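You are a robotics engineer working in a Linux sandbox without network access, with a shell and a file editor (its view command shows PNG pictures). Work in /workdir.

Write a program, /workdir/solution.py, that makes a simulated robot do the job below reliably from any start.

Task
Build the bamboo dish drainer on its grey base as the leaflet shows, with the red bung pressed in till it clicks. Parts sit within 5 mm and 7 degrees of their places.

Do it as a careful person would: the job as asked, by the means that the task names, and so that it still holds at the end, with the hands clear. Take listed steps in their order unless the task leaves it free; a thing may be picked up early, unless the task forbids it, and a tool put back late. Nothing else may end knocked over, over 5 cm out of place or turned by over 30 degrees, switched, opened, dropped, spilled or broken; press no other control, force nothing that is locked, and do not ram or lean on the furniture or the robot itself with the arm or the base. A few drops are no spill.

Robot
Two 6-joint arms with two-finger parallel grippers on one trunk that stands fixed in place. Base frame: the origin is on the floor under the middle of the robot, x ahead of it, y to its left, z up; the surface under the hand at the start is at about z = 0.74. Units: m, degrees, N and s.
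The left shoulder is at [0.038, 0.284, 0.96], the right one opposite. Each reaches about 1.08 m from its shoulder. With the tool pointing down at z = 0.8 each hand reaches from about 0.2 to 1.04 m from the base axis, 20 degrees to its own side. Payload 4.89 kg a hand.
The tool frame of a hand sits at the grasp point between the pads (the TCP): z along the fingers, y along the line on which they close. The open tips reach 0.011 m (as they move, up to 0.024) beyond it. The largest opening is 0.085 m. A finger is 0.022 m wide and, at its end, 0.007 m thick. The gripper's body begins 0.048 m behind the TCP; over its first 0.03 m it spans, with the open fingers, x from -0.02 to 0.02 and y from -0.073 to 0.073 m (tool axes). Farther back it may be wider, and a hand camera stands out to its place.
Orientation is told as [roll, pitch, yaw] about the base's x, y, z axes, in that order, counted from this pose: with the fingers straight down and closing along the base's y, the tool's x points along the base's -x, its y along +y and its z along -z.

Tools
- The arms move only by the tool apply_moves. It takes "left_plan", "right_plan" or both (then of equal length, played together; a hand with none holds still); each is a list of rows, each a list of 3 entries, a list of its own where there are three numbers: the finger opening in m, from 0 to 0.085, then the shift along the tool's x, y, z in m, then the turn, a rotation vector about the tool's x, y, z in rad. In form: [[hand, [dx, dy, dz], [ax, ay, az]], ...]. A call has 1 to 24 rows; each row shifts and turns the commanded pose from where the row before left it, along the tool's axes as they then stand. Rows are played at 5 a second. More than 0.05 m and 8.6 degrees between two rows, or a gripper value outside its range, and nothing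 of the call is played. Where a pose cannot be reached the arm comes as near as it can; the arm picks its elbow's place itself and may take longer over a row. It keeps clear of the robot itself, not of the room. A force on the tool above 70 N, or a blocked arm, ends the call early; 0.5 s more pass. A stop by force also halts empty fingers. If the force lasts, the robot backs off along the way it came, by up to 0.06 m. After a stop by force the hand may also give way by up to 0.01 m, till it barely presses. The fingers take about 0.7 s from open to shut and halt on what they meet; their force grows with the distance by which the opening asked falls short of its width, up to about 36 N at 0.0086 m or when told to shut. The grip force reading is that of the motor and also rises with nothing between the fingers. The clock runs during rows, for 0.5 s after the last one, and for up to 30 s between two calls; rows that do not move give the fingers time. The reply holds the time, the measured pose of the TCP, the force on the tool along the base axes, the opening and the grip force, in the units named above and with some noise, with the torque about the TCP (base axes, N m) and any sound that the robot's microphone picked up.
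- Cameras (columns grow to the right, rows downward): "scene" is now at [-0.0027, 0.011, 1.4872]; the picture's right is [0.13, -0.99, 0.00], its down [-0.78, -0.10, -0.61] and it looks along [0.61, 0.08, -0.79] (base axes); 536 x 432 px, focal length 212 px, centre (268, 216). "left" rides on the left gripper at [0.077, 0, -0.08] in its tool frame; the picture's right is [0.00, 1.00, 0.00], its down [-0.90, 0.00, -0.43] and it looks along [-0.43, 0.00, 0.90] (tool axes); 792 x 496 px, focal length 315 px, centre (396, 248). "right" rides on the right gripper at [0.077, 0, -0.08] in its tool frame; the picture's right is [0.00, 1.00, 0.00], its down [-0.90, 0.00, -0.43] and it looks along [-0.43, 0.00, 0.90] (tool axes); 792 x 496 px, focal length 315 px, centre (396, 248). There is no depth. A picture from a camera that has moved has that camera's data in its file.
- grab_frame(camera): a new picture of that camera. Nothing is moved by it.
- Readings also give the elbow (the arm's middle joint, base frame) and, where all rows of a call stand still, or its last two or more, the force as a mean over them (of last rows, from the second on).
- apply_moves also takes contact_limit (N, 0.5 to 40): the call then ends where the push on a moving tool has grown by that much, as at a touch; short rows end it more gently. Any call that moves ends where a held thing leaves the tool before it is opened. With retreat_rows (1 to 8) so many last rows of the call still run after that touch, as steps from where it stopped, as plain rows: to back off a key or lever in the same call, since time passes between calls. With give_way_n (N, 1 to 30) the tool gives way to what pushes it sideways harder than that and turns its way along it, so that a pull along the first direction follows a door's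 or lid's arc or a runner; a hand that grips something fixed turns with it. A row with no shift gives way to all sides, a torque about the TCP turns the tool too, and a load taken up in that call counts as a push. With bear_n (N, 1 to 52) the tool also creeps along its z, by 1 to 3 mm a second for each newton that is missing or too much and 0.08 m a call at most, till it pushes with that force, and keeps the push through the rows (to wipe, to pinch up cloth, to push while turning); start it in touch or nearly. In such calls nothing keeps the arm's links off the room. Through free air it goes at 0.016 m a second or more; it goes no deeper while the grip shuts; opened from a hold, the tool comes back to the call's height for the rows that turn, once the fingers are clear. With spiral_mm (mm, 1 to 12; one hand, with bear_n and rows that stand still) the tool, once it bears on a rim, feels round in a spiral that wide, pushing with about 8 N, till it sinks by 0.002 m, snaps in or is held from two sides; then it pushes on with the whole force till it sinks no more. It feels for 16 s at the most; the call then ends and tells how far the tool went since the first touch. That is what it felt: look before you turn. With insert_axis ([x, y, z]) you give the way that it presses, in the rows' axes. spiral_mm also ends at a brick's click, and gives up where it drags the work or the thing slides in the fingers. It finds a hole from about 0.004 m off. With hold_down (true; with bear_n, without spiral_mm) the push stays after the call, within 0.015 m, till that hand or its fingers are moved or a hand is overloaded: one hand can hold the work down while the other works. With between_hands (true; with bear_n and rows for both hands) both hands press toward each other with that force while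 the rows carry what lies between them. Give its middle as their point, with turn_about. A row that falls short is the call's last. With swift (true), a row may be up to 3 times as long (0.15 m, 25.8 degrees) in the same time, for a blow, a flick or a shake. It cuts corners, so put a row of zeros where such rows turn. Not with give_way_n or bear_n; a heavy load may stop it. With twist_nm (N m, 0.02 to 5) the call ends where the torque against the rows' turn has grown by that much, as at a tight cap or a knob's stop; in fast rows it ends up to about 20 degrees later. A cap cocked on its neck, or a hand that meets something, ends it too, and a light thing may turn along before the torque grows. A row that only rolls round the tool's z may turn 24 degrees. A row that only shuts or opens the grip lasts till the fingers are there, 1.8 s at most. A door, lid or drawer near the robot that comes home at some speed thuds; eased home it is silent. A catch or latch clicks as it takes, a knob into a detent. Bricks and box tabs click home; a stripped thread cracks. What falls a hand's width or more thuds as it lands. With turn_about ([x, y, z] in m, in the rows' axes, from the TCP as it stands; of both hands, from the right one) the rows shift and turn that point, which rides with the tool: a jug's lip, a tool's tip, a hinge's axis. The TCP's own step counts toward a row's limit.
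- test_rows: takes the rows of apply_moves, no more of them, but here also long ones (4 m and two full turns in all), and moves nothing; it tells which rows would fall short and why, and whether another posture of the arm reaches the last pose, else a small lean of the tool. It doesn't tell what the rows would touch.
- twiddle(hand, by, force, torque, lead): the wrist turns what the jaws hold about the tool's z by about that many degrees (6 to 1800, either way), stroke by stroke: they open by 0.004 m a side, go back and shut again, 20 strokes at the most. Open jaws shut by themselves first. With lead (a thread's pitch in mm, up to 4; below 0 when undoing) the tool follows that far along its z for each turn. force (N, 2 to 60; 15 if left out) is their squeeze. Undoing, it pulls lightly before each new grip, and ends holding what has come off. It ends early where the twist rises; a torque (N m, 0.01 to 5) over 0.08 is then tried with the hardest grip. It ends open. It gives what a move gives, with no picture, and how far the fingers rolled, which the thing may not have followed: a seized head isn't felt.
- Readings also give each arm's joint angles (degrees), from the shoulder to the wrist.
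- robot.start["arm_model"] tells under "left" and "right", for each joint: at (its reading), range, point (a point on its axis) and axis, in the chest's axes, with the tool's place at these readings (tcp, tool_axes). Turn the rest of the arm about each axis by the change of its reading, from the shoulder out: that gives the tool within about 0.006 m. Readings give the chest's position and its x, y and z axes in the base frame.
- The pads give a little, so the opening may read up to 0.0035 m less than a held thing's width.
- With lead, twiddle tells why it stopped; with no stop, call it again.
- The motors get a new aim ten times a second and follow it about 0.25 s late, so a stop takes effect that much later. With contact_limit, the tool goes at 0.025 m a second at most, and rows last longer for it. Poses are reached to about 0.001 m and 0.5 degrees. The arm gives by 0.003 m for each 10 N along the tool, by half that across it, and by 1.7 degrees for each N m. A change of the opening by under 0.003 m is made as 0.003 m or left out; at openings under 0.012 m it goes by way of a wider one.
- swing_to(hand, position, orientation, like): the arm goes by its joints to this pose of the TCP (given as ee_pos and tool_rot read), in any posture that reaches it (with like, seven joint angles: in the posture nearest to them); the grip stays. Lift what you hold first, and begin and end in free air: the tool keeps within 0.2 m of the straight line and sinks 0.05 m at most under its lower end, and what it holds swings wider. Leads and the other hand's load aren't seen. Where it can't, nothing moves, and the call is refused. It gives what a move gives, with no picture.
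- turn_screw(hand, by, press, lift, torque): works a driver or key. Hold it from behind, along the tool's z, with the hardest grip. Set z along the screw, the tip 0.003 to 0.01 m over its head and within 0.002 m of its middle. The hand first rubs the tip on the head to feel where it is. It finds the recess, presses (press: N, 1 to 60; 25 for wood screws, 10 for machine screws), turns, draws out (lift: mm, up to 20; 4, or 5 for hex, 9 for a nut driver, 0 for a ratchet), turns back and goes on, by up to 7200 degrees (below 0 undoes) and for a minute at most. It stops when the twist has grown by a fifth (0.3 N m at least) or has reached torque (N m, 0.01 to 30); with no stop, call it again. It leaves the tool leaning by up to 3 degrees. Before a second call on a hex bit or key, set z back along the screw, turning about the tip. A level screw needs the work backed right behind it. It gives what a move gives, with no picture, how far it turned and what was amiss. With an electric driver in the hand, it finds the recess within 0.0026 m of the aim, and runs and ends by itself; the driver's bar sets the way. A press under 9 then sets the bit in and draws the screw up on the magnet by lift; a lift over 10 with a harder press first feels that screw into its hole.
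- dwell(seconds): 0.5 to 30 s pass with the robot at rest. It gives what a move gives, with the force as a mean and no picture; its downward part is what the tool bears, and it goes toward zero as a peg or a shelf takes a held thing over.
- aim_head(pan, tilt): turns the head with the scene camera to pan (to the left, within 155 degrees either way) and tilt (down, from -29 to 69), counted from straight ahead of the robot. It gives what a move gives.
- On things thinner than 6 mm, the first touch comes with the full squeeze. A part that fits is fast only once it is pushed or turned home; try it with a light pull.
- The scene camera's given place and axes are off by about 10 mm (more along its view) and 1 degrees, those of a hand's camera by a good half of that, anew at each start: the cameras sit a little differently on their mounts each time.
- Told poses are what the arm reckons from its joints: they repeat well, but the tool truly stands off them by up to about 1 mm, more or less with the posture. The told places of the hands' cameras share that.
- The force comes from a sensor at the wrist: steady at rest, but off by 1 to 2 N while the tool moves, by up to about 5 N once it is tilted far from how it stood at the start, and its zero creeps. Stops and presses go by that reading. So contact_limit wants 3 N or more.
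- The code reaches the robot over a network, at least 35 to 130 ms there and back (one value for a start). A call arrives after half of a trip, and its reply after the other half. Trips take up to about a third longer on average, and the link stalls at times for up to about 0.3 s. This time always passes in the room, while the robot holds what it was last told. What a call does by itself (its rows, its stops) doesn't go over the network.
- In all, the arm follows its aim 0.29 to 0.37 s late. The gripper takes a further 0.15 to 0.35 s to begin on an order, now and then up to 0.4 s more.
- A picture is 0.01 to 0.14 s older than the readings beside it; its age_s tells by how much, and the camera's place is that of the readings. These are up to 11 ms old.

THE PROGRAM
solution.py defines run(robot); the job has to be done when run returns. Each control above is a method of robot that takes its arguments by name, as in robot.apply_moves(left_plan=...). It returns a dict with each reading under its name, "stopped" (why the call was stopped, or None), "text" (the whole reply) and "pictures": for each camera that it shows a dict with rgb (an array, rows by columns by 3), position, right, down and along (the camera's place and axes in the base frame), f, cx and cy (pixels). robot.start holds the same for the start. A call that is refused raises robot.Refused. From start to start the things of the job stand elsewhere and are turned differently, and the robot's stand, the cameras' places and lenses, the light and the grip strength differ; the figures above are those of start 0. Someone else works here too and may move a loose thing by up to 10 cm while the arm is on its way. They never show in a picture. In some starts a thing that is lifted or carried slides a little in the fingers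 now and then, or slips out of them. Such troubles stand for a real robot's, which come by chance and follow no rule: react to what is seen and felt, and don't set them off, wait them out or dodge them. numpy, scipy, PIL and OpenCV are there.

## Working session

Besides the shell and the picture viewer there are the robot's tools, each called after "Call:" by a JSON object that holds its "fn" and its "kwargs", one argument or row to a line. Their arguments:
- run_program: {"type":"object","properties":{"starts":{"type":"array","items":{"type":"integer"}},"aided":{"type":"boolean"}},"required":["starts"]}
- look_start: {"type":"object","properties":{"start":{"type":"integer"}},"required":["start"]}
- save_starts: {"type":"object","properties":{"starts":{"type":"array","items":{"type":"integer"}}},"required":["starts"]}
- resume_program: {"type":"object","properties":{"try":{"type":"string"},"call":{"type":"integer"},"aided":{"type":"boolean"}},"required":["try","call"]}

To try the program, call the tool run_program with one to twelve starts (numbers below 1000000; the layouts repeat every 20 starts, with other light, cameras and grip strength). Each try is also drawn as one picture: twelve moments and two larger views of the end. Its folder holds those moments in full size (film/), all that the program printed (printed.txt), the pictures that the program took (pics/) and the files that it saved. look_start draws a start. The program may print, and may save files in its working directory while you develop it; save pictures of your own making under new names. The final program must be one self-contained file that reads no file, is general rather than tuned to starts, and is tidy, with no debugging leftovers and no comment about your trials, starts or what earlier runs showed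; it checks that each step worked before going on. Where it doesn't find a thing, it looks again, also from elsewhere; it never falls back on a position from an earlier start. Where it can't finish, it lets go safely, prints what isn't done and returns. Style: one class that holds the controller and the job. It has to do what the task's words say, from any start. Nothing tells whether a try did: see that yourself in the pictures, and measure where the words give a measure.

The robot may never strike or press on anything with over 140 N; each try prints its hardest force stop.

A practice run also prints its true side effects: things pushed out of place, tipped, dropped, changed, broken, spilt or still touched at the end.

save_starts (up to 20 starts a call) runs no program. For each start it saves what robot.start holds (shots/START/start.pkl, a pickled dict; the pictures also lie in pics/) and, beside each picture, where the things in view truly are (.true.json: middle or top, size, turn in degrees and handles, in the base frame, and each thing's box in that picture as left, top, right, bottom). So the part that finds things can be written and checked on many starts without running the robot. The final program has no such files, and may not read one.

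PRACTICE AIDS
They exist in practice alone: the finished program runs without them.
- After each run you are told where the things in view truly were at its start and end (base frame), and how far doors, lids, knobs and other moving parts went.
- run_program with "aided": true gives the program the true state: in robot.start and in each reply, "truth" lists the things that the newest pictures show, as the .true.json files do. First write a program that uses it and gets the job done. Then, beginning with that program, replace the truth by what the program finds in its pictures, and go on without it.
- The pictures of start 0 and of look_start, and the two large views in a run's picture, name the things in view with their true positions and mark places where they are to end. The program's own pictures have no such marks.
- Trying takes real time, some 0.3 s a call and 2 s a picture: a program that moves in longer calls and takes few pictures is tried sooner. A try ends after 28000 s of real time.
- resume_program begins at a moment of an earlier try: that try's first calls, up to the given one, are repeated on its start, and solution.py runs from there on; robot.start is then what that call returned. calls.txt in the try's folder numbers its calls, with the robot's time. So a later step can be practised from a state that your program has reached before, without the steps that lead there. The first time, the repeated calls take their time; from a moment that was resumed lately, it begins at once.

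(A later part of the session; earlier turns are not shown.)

View /workdir/v/b.png

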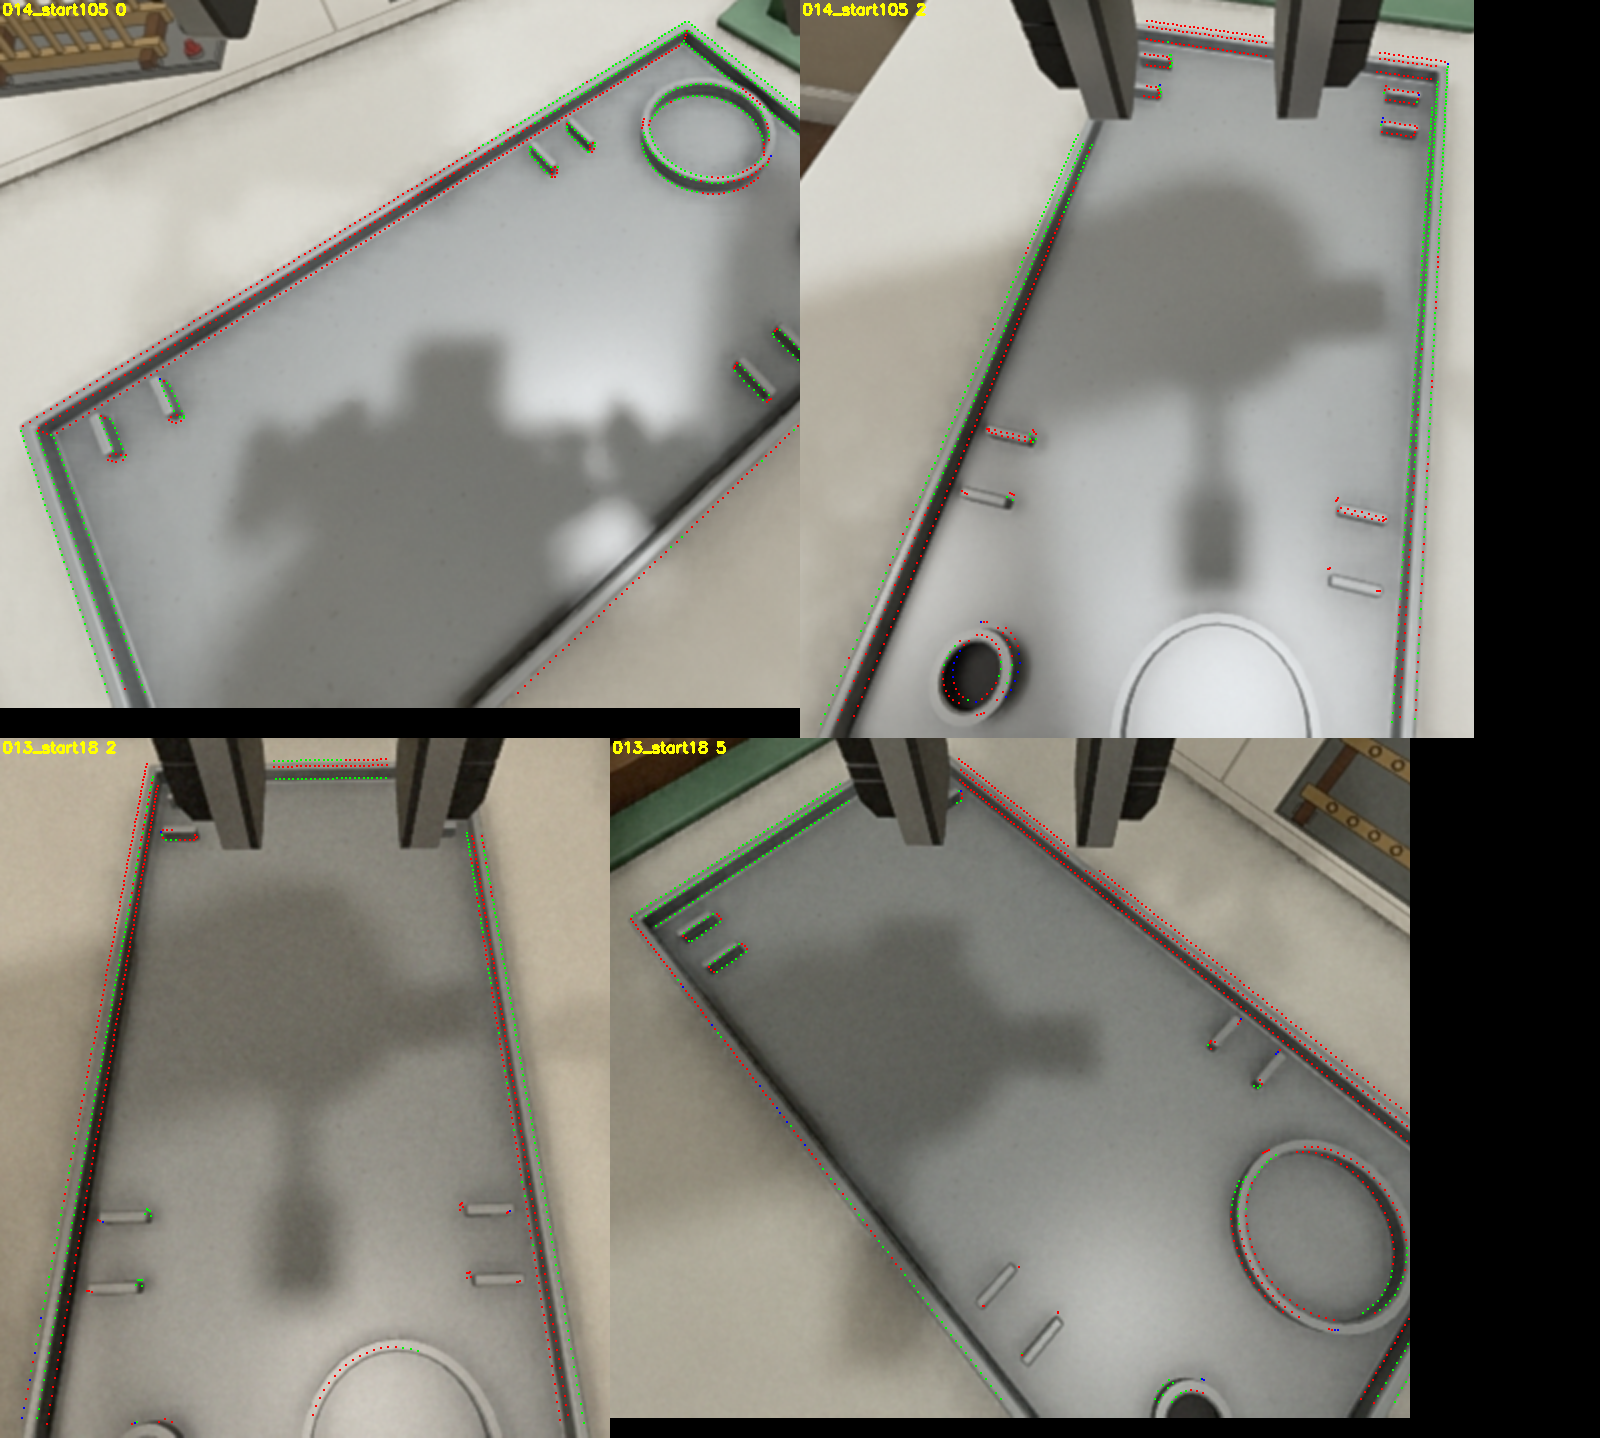

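```bash
cd /workdir; ls; wc -l src/*; cat tools/mk.sh; cat tools/z_dev.py tools/z_full.py; cat src/a_core.py
```

```text
pics
runs
shots
solution.py
src
start0
tools
v
  281 src/a_core.py
   88 src/b_things.py
  163 src/c_hand.py
  282 src/d_sight.py
  439 src/e_job.py
  215 src/f_plan.py
  228 src/g_work.py
 1696 total
#!/bin/bash
cd /workdir; cat src/[a-y]_*.py "$@" > solution.py; python3 -c "import ast;ast.parse(open('solution.py').read())"; wc -l solution.py


# ---- development wrapper
import pickle, time, traceback
np.set_printoptions(precision=2, suppress=True, linewidth=200)
class Recorder:
    def __init__(s, r):
        s._r = r; s.start = r.start; s.Refused = r.Refused; s.f = open('log.pkl', 'wb'); s.n = 0; s.dump('start', {}, r.start)
    def dump(s, name, kw, rep):
        rep = dict(rep); rep['pictures'] = {k: dict(p, rgb=cv2.imencode('.png', np.asarray(p['rgb']))[1]) for k, p in rep.get('pictures', {}).items()}
        pickle.dump((name, kw, rep), s.f); s.f.flush()
    def __getattr__(s, name):
        def call(**kw):
            rep = getattr(s._r, name)(**kw); s.n += 1; s.dump(name, kw, dict(rep, snap=snapshot(s.job)) if name == 'grab_frame' else rep); return rep
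        return call
def md(d): return np.r_[d[:3]*1000, d[3:]/DEG]
def show(job):
    for t in job.things: print('  ', t.shape.name, t.centre*1000, 'axis', t.pose[:3, 2], 'yaw %.1f' % (heading(t.pose)/DEG))
def snapshot(job):
    return dict(things=[(t.shape.name, t.pose.copy()) for t in job.things], held=(job.held.shape.name, job.held.pose.copy()) if job.held else None,
                mounts={h: m.copy() for h, m in job.mounts.items()}, told=job.told, corrections=dict(job.corrections), bench=job.bench, hand=job.hand)
def fmt(x):
    if isinstance(x, np.ndarray) and x.shape == (6,): return str(md(x))
    if isinstance(x, np.ndarray) and x.shape == (3,): return str(x*1000)
    if isinstance(x, np.ndarray) and x.shape == (4, 4): return str(x[:3, 3]*1000) + str(x[:3, 2])
    if isinstance(x, float): return '%.2f' % x
    if isinstance(x, SimpleNamespace) and hasattr(x, 'grip'):
        t0 = x.thing.pose @ x.twin @ x.grip.tool if x.thing is not DBG.job.held else DBG.job.aim; t1 = x.goal @ x.grip.tool
        f = lambda t: 'lean %2.0f roll %4.0f' % (angle_between(t[:3, 2], -EZ)/DEG, arm_posture(x.hand, t).roll/DEG)
        return '%s %s %s c%.1f w%.0f open %s at %s | %s | %s' % (x.place.name if x.place else 'STAGE ' + x.thing.shape.name, x.hand, '', x.cost, x.grip.width*1000, [round((o or 0)*1000) for o in x.openings], x.thing.centre*1000, f(t0), f(t1))
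    return str(x)
class Log(list):
    def append(s, x):
        s.f.write('%4d %6.1f %s\n' % (s.r.n, s.job.readings['time_s'], ' '.join(map(fmt, x)))); s.f.flush()
def run(robot):
    global DBG
    if not all(h in robot.start.get('pictures', {}) for h in HANDS):
        robot.start = dict(robot.start, pictures={h: robot.grab_frame(camera=h)['pictures'][h] for h in HANDS})
    r = Recorder(robot); r.job = job = DrainerBuilder(r)
    DBG = Log(); DBG.f = open('dbg.txt', 'w'); DBG.r = r; DBG.job = job
    try: job.build()
    except Exception: traceback.print_exc()
    print('calls', r.n, 't', job.readings['time_s'])
    pickle.dump(([(t.shape.name, t.pose) for t in job.things], job.mounts, job.bench), open('state.pkl', 'wb'))
"""Builds the bamboo dish drainer: bung, feet, rails, pegs, posts and cup, in the leaflet's order.

The hand cameras are calibrated on the tray and on their own fingers. Parts are found by colour,
fitted edge by edge to models, gripped where a height map leaves room, and set in by touch.
Shapes are given in mm; all else is in m and rad. Poses are 4 x 4 matrices.
"""
import collections
import contextlib
import functools
import itertools
from types import SimpleNamespace

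import cv2
import numpy as np
from scipy.linalg import eigvalsh
from scipy.spatial import cKDTree
from scipy.spatial.transform import Rotation

MM = 1e-3
DEG = np.pi / 180
EX, EY, EZ = np.eye(3)
CORNERS = np.array(list(itertools.product((-1.0, 1.0), repeat=3)))
HANDS = ("left", "right")
OTHER = dict(zip(HANDS, HANDS[::-1]))
TOOL_DOWN = np.diag([-1.0, 1.0, -1.0])
COMPASS = Rotation.from_rotvec(np.outer(np.arange(0, 360, 15) * DEG, EZ)).as_matrix()
PARKED = {"left": (0.36, 0.33, 1.10), "right": (0.36, -0.40, 1.10)}
FULL_OPEN = 0.085
BENCH_HEIGHT = 0.74
AMPLE_ROOM = 0.02
RANDOM = np.random.default_rng(0)


# ---------------------------------------------------------------- geometry

def unit(v):
    return v / (np.linalg.norm(v, axis=-1, keepdims=True) + 1e-12)


def dot(a, b):
    return np.einsum("...i,...i", a, b)


def turn(vector):
    return Rotation.from_rotvec(vector).as_matrix()


def turn_vector(rot):
    return Rotation.from_matrix(rot).as_rotvec()


def turn_between(a, b):
    """The least turn that takes the unit vector a to b."""
    axis = np.cross(a, b)
    sine = np.linalg.norm(axis)
    if sine < 1e-9:
        axis = np.cross(a, EX if abs(a[0]) < 0.9 else EY)
    return turn(unit(axis) * np.arctan2(sine, a @ b))


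def angle_between(a, b):
    return np.arccos(np.clip(dot(a, b), -1, 1))


def wrap(angle):
    return (angle + np.pi) % (2 * np.pi) - np.pi


def make_pose(rot=np.eye(3), pos=(0, 0, 0)):
    """One pose, or a stack of them from stacked turns and positions."""
    pose = np.zeros(np.broadcast_shapes(np.shape(rot)[:-2], np.shape(pos)[:-1]) + (4, 4))
    pose[..., :3, :3], pose[..., :3, 3], pose[..., 3, 3] = rot, pos, 1
    return pose


invert = np.linalg.inv


def carry_points(pose, points):
    offset = pose[:3, 3] if pose.ndim == 2 else pose[:, None, :3, 3]
    return np.asarray(points) @ pose[..., :3, :3].swapaxes(-1, -2) + offset


def shifted(pose, offset):
    return make_pose(pose[..., :3, :3], pose[..., :3, 3] + offset)


def nudged(pose, offset):
    """The pose, shifted and turned in place along and about the outer axes."""
    return make_pose(turn(offset[..., 3:]) @ pose[:3, :3], pose[:3, 3] + offset[..., :3])


def twist_pose(twist):
    return make_pose(turn(twist[3:]), twist[:3])


def pose_offset(pose, origin):
    return np.r_[pose[:3, 3] - origin[:3, 3], turn_vector(pose[:3, :3] @ origin[:3, :3].T)]


def heading(pose):
    return np.arctan2(pose[1, 0], pose[0, 0])


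def midpoints(half, spacing):
    count = max(1, round(2 * half / spacing))
    return ((np.arange(count) + 0.5) / count * 2 - 1) * half


def box(x, y, z, adds=True):
    """A box over the ranges x, y and z, added to a shape or cut from it."""
    low, high = np.array([x, y, z], float).T * MM
    return SimpleNamespace(adds=adds, is_round=False, centre=(low + high) / 2, half=abs(high - low) / 2)


def cylinder(diameter, z, at=(0, 0), adds=True, top=None):
    """An upright cylinder over the range z, or a cone that narrows to the diameter top."""
    r = diameter / 2
    solid = box((at[0] - r, at[0] + r), (at[1] - r, at[1] + r), z, adds)
    slope = (diameter - (top or diameter)) / 2 / (z[1] - z[0])
    solid.is_round, solid.radius = True, lambda height: r * MM - slope * (height + solid.half[2])
    return solid


class Shape:
    """A solid of boxes and cylinders, with the points of its edges and of its skin."""

    def __init__(self, name, colour, solids, spacing, rolls=(0,), holds=(), cap=np.inf, bevel=0):
        """It can rest tipped over by each of rolls (degrees), the first being upright.

        Each of holds is a roll and a yaw that face the hand, the point to grip, the width there and a cost.
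        Above the height cap it is white. Its ridges are cut back by bevel.
        """
        self.name, self.colour, self.solids, self.spacing, self.holds = name, colour, solids, spacing * MM, holds
        self.cap, self.bevel = cap * MM, bevel * MM
        self.is_round = solids[0].is_round
        self.tipping_axis = EY if self.is_round else EX
        self.rests = [turn(roll * DEG * self.tipping_axis) for roll in rolls]
        self.twins = make_pose(COMPASS if self.is_round else COMPASS[::12])
        if len(solids) == 1 and self.is_round:
            self.twins = np.vstack([self.twins, self.twins @ make_pose(turn(np.pi * EX))])
        self.bounds = [(solid.centre, solid.half) for solid in solids if solid.adds]
        self.low = np.min([centre - half for centre, half in self.bounds], 0)
        self.high = np.max([centre + half for centre, half in self.bounds], 0)
        self.edges = self._find_edges()
        self._skins = {}

    def contains(self, points, grow=0.0):
        inside = np.zeros(points.shape[:-1], bool)
        for solid in self.solids:
            x, y, z = np.moveaxis(points - solid.centre, -1, 0)
            more = grow if solid.adds else -grow
            if solid.is_round:
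                within = x ** 2 + y ** 2 < (solid.radius(z) + more) ** 2
            else:
                within = (abs(x) < solid.half[0] + more) & (abs(y) < solid.half[1] + more)
            within &= abs(z) < solid.half[2] + more
            inside = inside | within if solid.adds else inside & ~within
        return inside

    def _find_edges(self):
        """Edge points, the ways into the two faces that meet there, and whether it is a ridge."""
        found = []
        for solid in self.solids:
            centre, half = solid.centre, solid.half
            if solid.is_round:
                angles = midpoints(np.pi, min(self.spacing / half[0], 0.2))
                radial = np.outer(np.cos(angles), EX) + np.outer(np.sin(angles), EY)
                for z in (-half[2], half[2]):
                    found.append((centre + radial * solid.radius(z) + z * EZ, radial, EZ, not solid.adds))
                continue
            for k, s, t in itertools.product(range(3), (-1, 1), (-1, 1)):
                along, a, b = np.roll(np.eye(3), -k, axis=0)
                steps = midpoints(half[k], self.spacing)
                found.append((centre + (s * a + t * b) * half + np.outer(steps, along), a, b, False))
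        points = np.vstack([f[0] for f in found])
        a, b = (np.vstack([np.broadcast_to(f[k], f[0].shape) for f in found]) for k in (1, 2))
        bore = np.concatenate([np.full(len(f[0]), f[3]) for f in found])
        signs = np.array([(1, 1), (1, -1), (-1, 1), (-1, -1)])
        filled = np.stack([self.contains(points + 0.1 * MM * (s * a + t * b)) for s, t in signs], 1)
        ridge = filled.sum(1) == 1
        keep = ridge | ((filled.sum(1) == 3) & ~(bore & (self.colour == "wood")))
        odd = signs[np.where(ridge, filled.argmax(1), filled.argmin(1))]
        return points[keep], (a * odd[:, :1])[keep], (b * odd[:, 1:])[keep], ridge[keep], bore[keep]

    def skin(self, spacing):
        """Points all over the surface."""
        if spacing not in self._skins:
            found = []
            for solid in self.solids:
                grids = [np.linspace(-h, h, int(2 * h / spacing) + 2) for h in solid.half]
                for k in (2,) if solid.is_round else range(3):
                    axes = [g[[0, -1]] if i == k else g for i, g in enumerate(grids)]
                    found.append(solid.centre + np.stack(np.meshgrid(*axes), -1).reshape(-1, 3))
                if solid.is_round:
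                    angle, z = np.meshgrid(midpoints(np.pi, min(spacing / solid.half[0], 0.8)), grids[2])
                    wall = np.stack([np.cos(angle) * solid.radius(z), np.sin(angle) * solid.radius(z), z], -1)
                    found.append(solid.centre + wall.reshape(-1, 3))
            points = np.vstack(found)
            around = self.contains(points[:, None] + 1e-5 * CORNERS)
            self._skins[spacing] = points[around.any(1) & ~around.all(1)]
        return self._skins[spacing]

    def boxes(self, pose):
        return [(pose @ make_pose(pos=centre), half) for centre, half in self.bounds]

    def aligned(self, target, pose):
        """The target pose, turned within the shape's symmetry to be as like the other pose as can be."""
        twins = target @ self.twins
        nearest = twins[np.einsum("nij,ij->n", twins[:, :3, :3], pose[:3, :3]).argmax()]
        if not self.is_round:
            return nearest
        return make_pose(turn_between(pose[:3, 2], nearest[:3, 2]) @ pose[:3, :3], nearest[:3, 3])

    def on_ground(self, rot):
        """Its pose when it is turned so and touches level ground at height zero."""
        return make_pose(rot, -(self.skin(0.002) @ rot[2]).min() * EZ)

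    def probes(self, rest):
        """Points inside it and just beside it when it rests so."""
        points = self.skin(0.004) @ rest.T
        low, high = points.min(0), points.max(0)
        margin = 0.008 + 0.04 * (high - low).min(where=(True, True, False), initial=1)
        cloud = RANDOM.uniform(low - margin * (EX + EY), high + margin * (EX + EY), (6000, 3)) @ rest
        near = [np.any([(abs(cloud - centre) < half + grow).all(1) for centre, half in self.bounds], 0)
                for grow in (-MM, 0.4 * margin, margin)]
        white = cloud[:, 2] > self.cap
        return cloud[near[0] & ~white][:60], cloud[near[2] & (white | ~near[1])][:80]

    def outline(self, eye, up):
        """The edges seen from eye: points, directions, the side with more of a cue, and that cue.

        The cue is 0 for none, 1 for brightness and 2 for a warm colour. Level faces are taken to
        be brighter than upright ones. The grey tray's outer wall mirrors the bench, so only its top counts.
        """
        points, a, b, ridge, bore = self.edges
        sight = unit(eye - points)
        outward = np.where(ridge, -1.0, 1.0)[:, None]
        normal_a, normal_b = outward * b, outward * a
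        sees_a, sees_b = dot(normal_a, sight) > 0.02, dot(normal_b, sight) > 0.02
        crease = (dot(normal_a, sight) > 0.15) & (dot(normal_b, sight) > 0.15) & (self.bevel == 0)
        contour = ridge & (sees_a != sees_b)
        lit_a, lit_b = normal_a @ up, normal_b @ up
        inward = np.where(sees_a[:, None], a, b)
        side = np.where(crease[:, None], np.where((lit_a > lit_b)[:, None], a, b), inward)
        cue = np.where(crease, abs(lit_a - lit_b) > 0.5, 0)
        if self.colour in ("red", "wood"):
            cue = np.where(contour, np.where(bore, 1, 2), cue * (self.colour == "wood"))
        elif self.colour == "grey":
            upright = np.where(sees_a, lit_a, lit_b) < 0.5
            side = np.where((contour & upright)[:, None], -side, side)
            contour &= upright | (bore & (dot(a, sight) > 0))
            outer = (abs(points) > self.high - MM)[:, :2].any(1)
            crease = np.where(outer, points[:, 2] > self.high[2] - 0.1 * MM, crease)
            contour &= ~outer
            side = np.where(outer[:, None], -(a + b) * (1, 1, 0), side)
            cue = np.where(outer, 2, np.where(contour, 1, cue))
        else:
            cue = 0 * cue
        keep = crease | contour
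        sheer = contour & (abs(dot(a, sight)) > abs(dot(b, sight)))
        points = points + self.bevel * np.where(sheer[:, None], a, b) * (points[:, 2:] < self.cap)
        found = [(points[keep], np.cross(a, b)[keep], side[keep], cue[keep])]
        for solid in self.solids:
            x, y, z = eye - solid.centre
            if not (solid.adds and solid.is_round) or np.hypot(x, y) < 1.5 * abs(solid.radius(z)):
                continue
            heights = midpoints(solid.half[2], self.spacing)[:, None]
            for sign in (-1, 1):
                angle = np.arctan2(y, x) + sign * np.arccos(solid.radius(z) / np.hypot(x, y))
                radial = np.array([np.cos(angle), np.sin(angle), 0])
                line = solid.centre + radial * solid.radius(heights) + heights * EZ
                line = line[self.contains(line - 0.1 * MM * radial) & ~self.contains(line + 0.1 * MM * radial)]
                ones = np.ones((len(line), 1))
                cue = {"grey": 1, "steel": 0}.get(self.colour, 2)
                found.append((line, ones * EZ, ones * radial * (1 if cue == 1 else -1), np.full(len(line), cue)))
        points, along, side, cue = (np.concatenate(column) for column in zip(*found))
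        steps = 0.8 * MM * 1.35 ** np.arange(17)
        rays = points[:, None] + unit(eye - points)[:, None] * steps[:, None]
        seen = ~self.contains(rays, -0.1 * MM - self.bevel).any(1) & (points[:, 2] < self.cap + 8 * MM)
        return points[seen], along[seen], side[seen], np.where(points[:, 2] < self.cap, cue, 0)[seen]
```

```bash
cd /workdir; cat src/b_things.py src/c_hand.py
```

```text
# ---------------------------------------------------------------- the things on the bench

FOOT_YS, RAIL_XS, RAIL_Y = (140, -70), (42, -42), 35
HOLES = (80, 48, 16, -16, -48, -80)
RING, SOCKET = (29.8, -130.7), (-49.9, -132.8)


def bar_holds(width, height, offsets):
    """Grips just under each long face of a bar, at these distances from its middle."""
    faces = ((0, (0, height / 2 - 4), width), (180, (0, 4 - height / 2), width),
             (90, (4 - width / 2, 0), height), (-90, (width / 2 - 4, 0), height))
    return [(roll, 0, (x, *point), across, abs(x) / 25) for roll, point, across in faces for x in offsets]


def round_holds(*spots):
    """Grips across the axis of a round shape, each at a height, with the width there and a cost."""
    return [(0, 0, (0, 0, z), width, cost) for z, width, cost in spots]


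TRAY = Shape("base", "grey", [
    box((-89.7, 89.7), (-174.6, 174.6), (0, 15.5)), box((-85, 85), (-170, 170), (6, 15.5), False),
    *(box((s * 59.2, s * 76.7), (y + t * 10, y + t * 13.2), (6, 14))
      for y in FOOT_YS for s in (-1, 1) for t in (-1, 1)),
    cylinder(63.6, (6, 15.4), RING), cylinder(57.6, (6, 15.4), RING, False),
    cylinder(25.4, (6, 14.5), SOCKET), cylinder(18.5, (6, 14.5), SOCKET, False)], 2.5)
MAT = Shape("mat", "green", [box((-137, 137), (-114.5, 114.5), (0, 7.5))], 4)
RACK = Shape("rack", "green", [
    box((-137, 137), (-114.5, 114.5), (0, 7.5)),
    *(box((x - 13, x + 13), (-94.5, 94.5), (7.5, 23.5)) for x in (10, 58, 106))], 4)
BUNG = Shape("bung", "red", [
    cylinder(16.2, (-8, -7), top=17.6), cylinder(17.6, (-7, 0)), cylinder(25.7, (0, 3.2)),
    cylinder(13.4, (3.2, 16.9)), cylinder(13.4, (16.9, 18.2), top=11.1)], 1.2,
    (0, 65, 113, 180), round_holds((10.5, 13.6, 0), (1.5, 25.7, 3)))
FOOT = Shape("foot", "wood", [
    box((-83.7, 83.7), (-8.9, 8.9), (-12, 12)),
    *(box((x - 10.5, x + 10.5), (-8.9, 8.9), (2, 12), False) for x in RAIL_XS)], 2,
    (0, 90, 180), bar_holds(18, 24, (0, -18, 18)) + [(0, 90, (0, y, 8.5), 63, 3) for y in (-5, 0, 5)])
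RAIL = Shape("rail", "wood", [
    box((-124.6, 124.6), (-10, 10), (-13, 13)),
    *(box((y - RAIL_Y - 9.5, y - RAIL_Y + 9.5), (-10, 10), (-13, -4), False) for y in FOOT_YS),
    *(cylinder(12.8, (-3, 13), (x, 0), False) for x in HOLES)], 2,
    (0, 90, 180), bar_holds(20, 26, (0, -32, 32, -75, 75)))
PEG = Shape("peg", "wood", [cylinder(11.9, (-50, 50))], 2.5,
            (0, 90), round_holds((38, 12, 0), (22, 12, 1), (0, 12, 2)), bevel=1.3)
POST = Shape("post", "wood", [cylinder(11.9, (-74.2, 50.5)), cylinder(17, (50.5, 74.2))], 2.5,
             (0, 89), round_holds((63, 17, 0), (28, 12, 1), (-10, 12, 2)), cap=50, bevel=1.3)
CUP = Shape("cup", "steel", [cylinder(55.5, (-47.5, 47.5)), cylinder(53.5, (-45.5, 47.5), adds=False)], 2.5,
            (0, 90), round_holds((36, 55.5, 0), (10, 55.5, 1), (-36, 55.5, 3)))
STOCK = {TRAY: 1, RACK: 1, MAT: 1, RAIL: 2, FOOT: 2, POST: 2, PEG: 10, CUP: 1, BUNG: 1}
FLAT = {TRAY: 6 * MM, RACK: 8.8 * MM, MAT: 8 * MM}
JOINTS = {RAIL: (FOOT, np.outer(RAIL_XS, EX) * MM), PEG: (RAIL, np.outer(HOLES, EX) * MM)}
JOINTS[POST] = JOINTS[PEG]


def freedom(shape):
    """How readily a resting shape shifts and turns, along and about x, y and z."""
    tilt = 0.01 if shape in FLAT else 4 if shape.is_round else 1
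    return np.array([1, 1, min(tilt, 1), tilt, tilt, 1])


def make_place(name, shape, pos, depth, yaw=0):
    """Where a part belongs in the tray's frame, and how deep it sinks in there."""
    return SimpleNamespace(name=name, shape=shape, depth=depth * MM,
                           pose=make_pose(turn(yaw * DEG * EZ), np.multiply(pos, MM)))


SIDES = tuple(zip(("far", "near"), RAIL_XS))
PLACES = [
    make_place("bung", BUNG, (*SOCKET, 14.5), 8),
    *(make_place(f"foot {k + 1}", FOOT, (0, y, 18), 9.5) for k, y in enumerate(FOOT_YS)),
    *(make_place(f"{side} rail", RAIL, (x, RAIL_Y, 23), 11, 90) for side, x in SIDES),
    *(make_place(f"{side} peg {k + 1}", PEG, (x, RAIL_Y + y, 70), 16)
      for side, x in SIDES for k, y in enumerate(HOLES[:-1])),
    *(make_place(f"{side} post", POST, (x, RAIL_Y + HOLES[-1], 94.2), 16) for side, x in SIDES),
    make_place("cup", CUP, (*RING, 53.5), 9.5)]
ACROSS_FEET = make_pose(turn(90 * DEG * EZ), np.array([0, RAIL_Y, 30]) * MM)

# The work keeps to this stretch of the bench (tray's frame). The fence stands for the leaflet behind it,
# the wall on its left and the filter unit on the next bench.
AREA_X, AREA_Y = (-0.235, 0.17), (-0.6, 0.6)
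ARM_LIMIT = 0.549
FENCE = np.vstack([
    [(0.17 + 0.3 * z, y, z) for y in np.arange(-0.32, 0.3, 0.01) for z in np.arange(0, 0.29, 0.01)],
    [(x, 0.615, z) for x in np.arange(-0.3, 0.4, 0.015) for z in np.arange(0, 0.5, 0.015)],
    [(x + 0.15 * z, y - min(0.15 * z, 0.035), z) for z in np.arange(0, 0.52, 0.015) for d in np.arange(0, 0.2, 0.015)
     for x, y in ((0.07 + d, -0.65), (0.07, -0.65 - d))]])


# ---------------------------------------------------------------- hands and arms

class PadShape:
    """The edges of the two finger pads that stand out in the picture of their own camera."""

    def __init__(self, gap):
        tip, found = tip_reach(gap), []
        for sign in (-1, 1):
            inner, grey, outer = (sign * (gap / 2 + d * MM) for d in (0, 1.38, 6.53))
            near, top = 11 * MM, tip - 37.5 * MM
            for start, end, bright, count in (
                    ((-near, inner, top + 2 * MM), (-near, inner, tip - 5 * MM), -sign * EY, 24),
                    ((-7 * MM, inner, tip), (7 * MM, inner, tip), EZ, 16),
                    ((near, grey, top + 2 * MM), (near, grey, tip - 6 * MM), sign * EY, 24),
                    ((near, outer, top + 4 * MM), (near, outer, tip - 12 * MM), -sign * EY, 18),
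                    ((near, grey + sign * MM, top), (near, outer - sign * MM, top), EZ, 8)):
                line = np.linspace(start, end, count)
                ones = np.ones((count, 1))
                found.append((line, ones * unit(line[1] - line[0]), ones * bright, np.ones(count, int)))
        self.lines = tuple(np.concatenate(column) for column in zip(*found))

    def outline(self, eye, up):
        return self.lines


def tip_reach(gap):
    """How far the finger tips reach beyond the TCP at this opening."""
    return np.sqrt(0.0575 ** 2 - (gap / 2 - 0.0057) ** 2) - 0.033


def hand_boxes(gap):
    """The gripper with its camera as (pose, half size) boxes in the tool frame."""
    tip, half = tip_reach(gap) / MM, gap / 2 / MM
    swing = np.arcsin((half - 5.7) / 57.5) - np.arcsin(37 / 57.5)
    elbow = np.array([30.6, -83.7]) + turn(-swing * EZ)[:2, :2] @ (32.5, -6.0)
    boxes = []

    def add(x, y, z):
        solid = box(x, y, z)
        boxes.append((make_pose(pos=solid.centre), solid.half))

    def link(start, end, width, thickness, sign):
        start, end = (np.array([0, sign * p[0], p[1]]) * MM for p in (start, end))
        size = np.array([width, thickness, np.linalg.norm(end - start) / MM + thickness]) * MM / 2
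        way = end - start
        boxes.append((make_pose(turn(np.arctan2(-way[1], way[2]) * EX), (start + end) / 2), size))

    for sign in (-1, 1):
        add((-11, 11), sign * np.array([half, half + 7.5]), (tip - 37.5, tip))
        add((-8, 8), sign * np.array([half + 7.5, half + 13.2]), (tip - 42, tip - 6.5))
        knuckle, heel = (half + 7.5, tip - 44), (half + 25.5, tip - 51)
        link(knuckle, (13.2, -80), 39, 12, sign)
        link(knuckle, heel, 27, 11, sign)
        link(heel, elbow, 28, 12, sign)
        link(elbow, (30.6, -83.7), 14, 14, sign)
    add((-16, 16), (-27, 27), (-75, -48))
    add((-20, 20), (-42, 42), (-100, -70))
    for a, b in ((38, 16), (29, 29), (16, 38)):
        add((-a, a), (-b, b), (-200, -97))
    add((-57, -30), (-18, 18), (-132, -83))
    add((36, 68), (-8, 8), (-130, -102))
    add((61, 99), (-18, 18), (-121, -82))
    return boxes


class Hull:
    """Boxes in the tool frame, for telling how much room there is around them."""

    def __init__(self, boxes):
        self.poses, self.halves = np.array([b[0] for b in boxes]), np.array([b[1] for b in boxes])
        self.corners = np.vstack([carry_points(pose, CORNERS * half) for pose, half in boxes])
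        self.low, self.high = self.corners.min(0) - AMPLE_ROOM, self.corners.max(0) + AMPLE_ROOM

    def room(self, tool, points):
        local = carry_points(invert(tool), points)
        local = local[((local > self.low) & (local < self.high)).all(1)]
        beyond = abs((local - self.poses[:, None, :3, 3]) @ self.poses[:, :3, :3]) - self.halves[:, None]
        return np.sqrt(np.square(np.maximum(beyond, 0)).sum(2).min(initial=AMPLE_ROOM ** 2))


@functools.lru_cache(maxsize=None)
def hand_hull(gap):
    return Hull(hand_boxes(gap))


def arm_posture(hand, tools):
    """For tool poses: the arm's span, bearing and wrist roll, whether it is possible, and balls that cover it."""
    side = 1 if hand == "left" else -1
    shoulder = np.array([0.06, 0.42 * side, 0.96])
    x, z = tools[..., :3, 0], tools[..., :3, 2]
    wrist = tools[..., :3, 3] - 0.2422 * z
    dx, dy, _ = np.moveaxis(wrist - shoulder, -1, 0)
    bearing = np.arctan2(dy, dx) + side * np.arcsin(np.minimum(0.134 / np.hypot(dx, dy), 1))
    across = np.stack([-np.sin(bearing), np.cos(bearing), 0 * bearing], -1)
    outward = unit(np.cross(z, across))
    bend = wrist - 0.1 * outward
    hinge = bend + 0.127 * side * across
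    span = np.linalg.norm(hinge - shoulder, axis=-1)
    roll = np.arctan2(dot(np.cross(outward, x), z), -dot(outward, x))
    fold = np.arccos(np.clip((span ** 2 + 0.392 ** 2 - 0.425 ** 2) / (2 * 0.392 * span), -1, 1))[..., None]
    back = unit(shoulder - hinge)
    forearm = np.cos(fold) * back + np.sin(fold) * np.cross(across, back)
    along = (hinge + length * forearm for length in (0, 0.08, 0.16, 0.27, 0.392))
    balls = np.stack([wrist, bend, (bend + hinge) / 2, *along], -2)
    possible = (span > 0.2) & (span < 0.805) & (abs(roll) < 168 * DEG) & (abs(dot(z, across)) < 0.93)
    return SimpleNamespace(span=span, bearing=bearing, roll=roll, possible=possible, balls=balls)


@functools.lru_cache(maxsize=None)
def parked_arm(hand):
    """Points all around a parked hand and its arm."""
    tool = make_pose(TOOL_DOWN, PARKED[hand])
    centres = carry_points(tool, [(0, 0, -0.04), (0, 0, -0.11), (0, 0, -0.18), (0.05, 0, -0.1)])
    centres = np.vstack([centres, arm_posture(hand, tool).balls])
    return (centres[:, None] + 0.07 * unit(RANDOM.normal(size=(200, 3)))).reshape(-1, 3)


def sweep(hand, start, end):
    """Poses from start to end that lean and roll evenly, the way round that the wrist can go."""
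    leans, yaws = [], []
    for tool in (start, end):
        lean = turn_between(-EZ, tool[:3, 2])
        posture = arm_posture(hand, tool)
        near = posture.bearing + posture.roll
        leans.append(turn_vector(lean))
        yaws.append(near + wrap(heading(lean.T @ tool[:3, :3] @ TOOL_DOWN) - near))
    way = end[:3, 3] - start[:3, 3]
    count = max(np.linalg.norm(way) / 0.04, (np.linalg.norm(leans[1] - leans[0]) + abs(yaws[1] - yaws[0])) / 0.13)
    shares = np.linspace(0, 1, int(count) + 2)[:, None]
    rots = turn(leans[0] + shares * (leans[1] - leans[0])) @ turn((yaws[0] + shares * (yaws[1] - yaws[0])) * EZ)
    return make_pose(rots @ TOOL_DOWN, start[:3, 3] + shares * way)


def way_out(tool):
    """The most upward direction in which the fingers slide along what is between them."""
    return unit(EZ - tool[:3, 1] * tool[2, 1])


@functools.lru_cache(maxsize=None)
def grips(shape):
    """The ways to grip a shape: the tool's pose in its frame, the width, and how awkward it is.

    A firm grip is one to set the part in with.
    """
    pad_spots = [(0, 11, 0), (0, 6, 0.7), (0, 3.5, 2)]
    pad_spots += [(s * aside, *rest) for aside, *rest in ((5, 6, 1), (3.5, 4, 1.8), (7.6, 3.4, 2.5)) for s in (-1, 1)]
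    found = []
    for roll, yaw, point, width, cost in shape.holds:
        pitches = range(-165, 181, 15) if shape.is_round or yaw else (0, -20, 20, -35, 35)
        for pitch, (aside, bite, poor) in itertools.product(pitches, pad_spots):
            rot = turn(yaw * DEG * EZ) @ turn(roll * DEG * EX) @ TOOL_DOWN @ turn(pitch * DEG * EY)
            pos = np.multiply(point, MM) + rot @ (aside * MM, 0, bite * MM - tip_reach(width * MM))
            firm = cost < 3 and (poor < 2.5 or shape in (PEG, POST)) and abs(pitch) <= (30 if shape is BUNG else 60)
            found.append(SimpleNamespace(tool=make_pose(rot, pos), width=width * MM, firm=firm,
                                         cost=cost + poor + min(max(pitch, 0) / 15, 2)))
    hulls = [hand_hull(round(grip.width + 0.002, 4)) for grip in found]
    return [grip for grip, hull in zip(found, hulls) if hull.room(grip.tool, shape.skin(0.002)) > 0.6 * MM]


def firm_grips(shape):
    return [grip for grip in grips(shape) if grip.firm]
```

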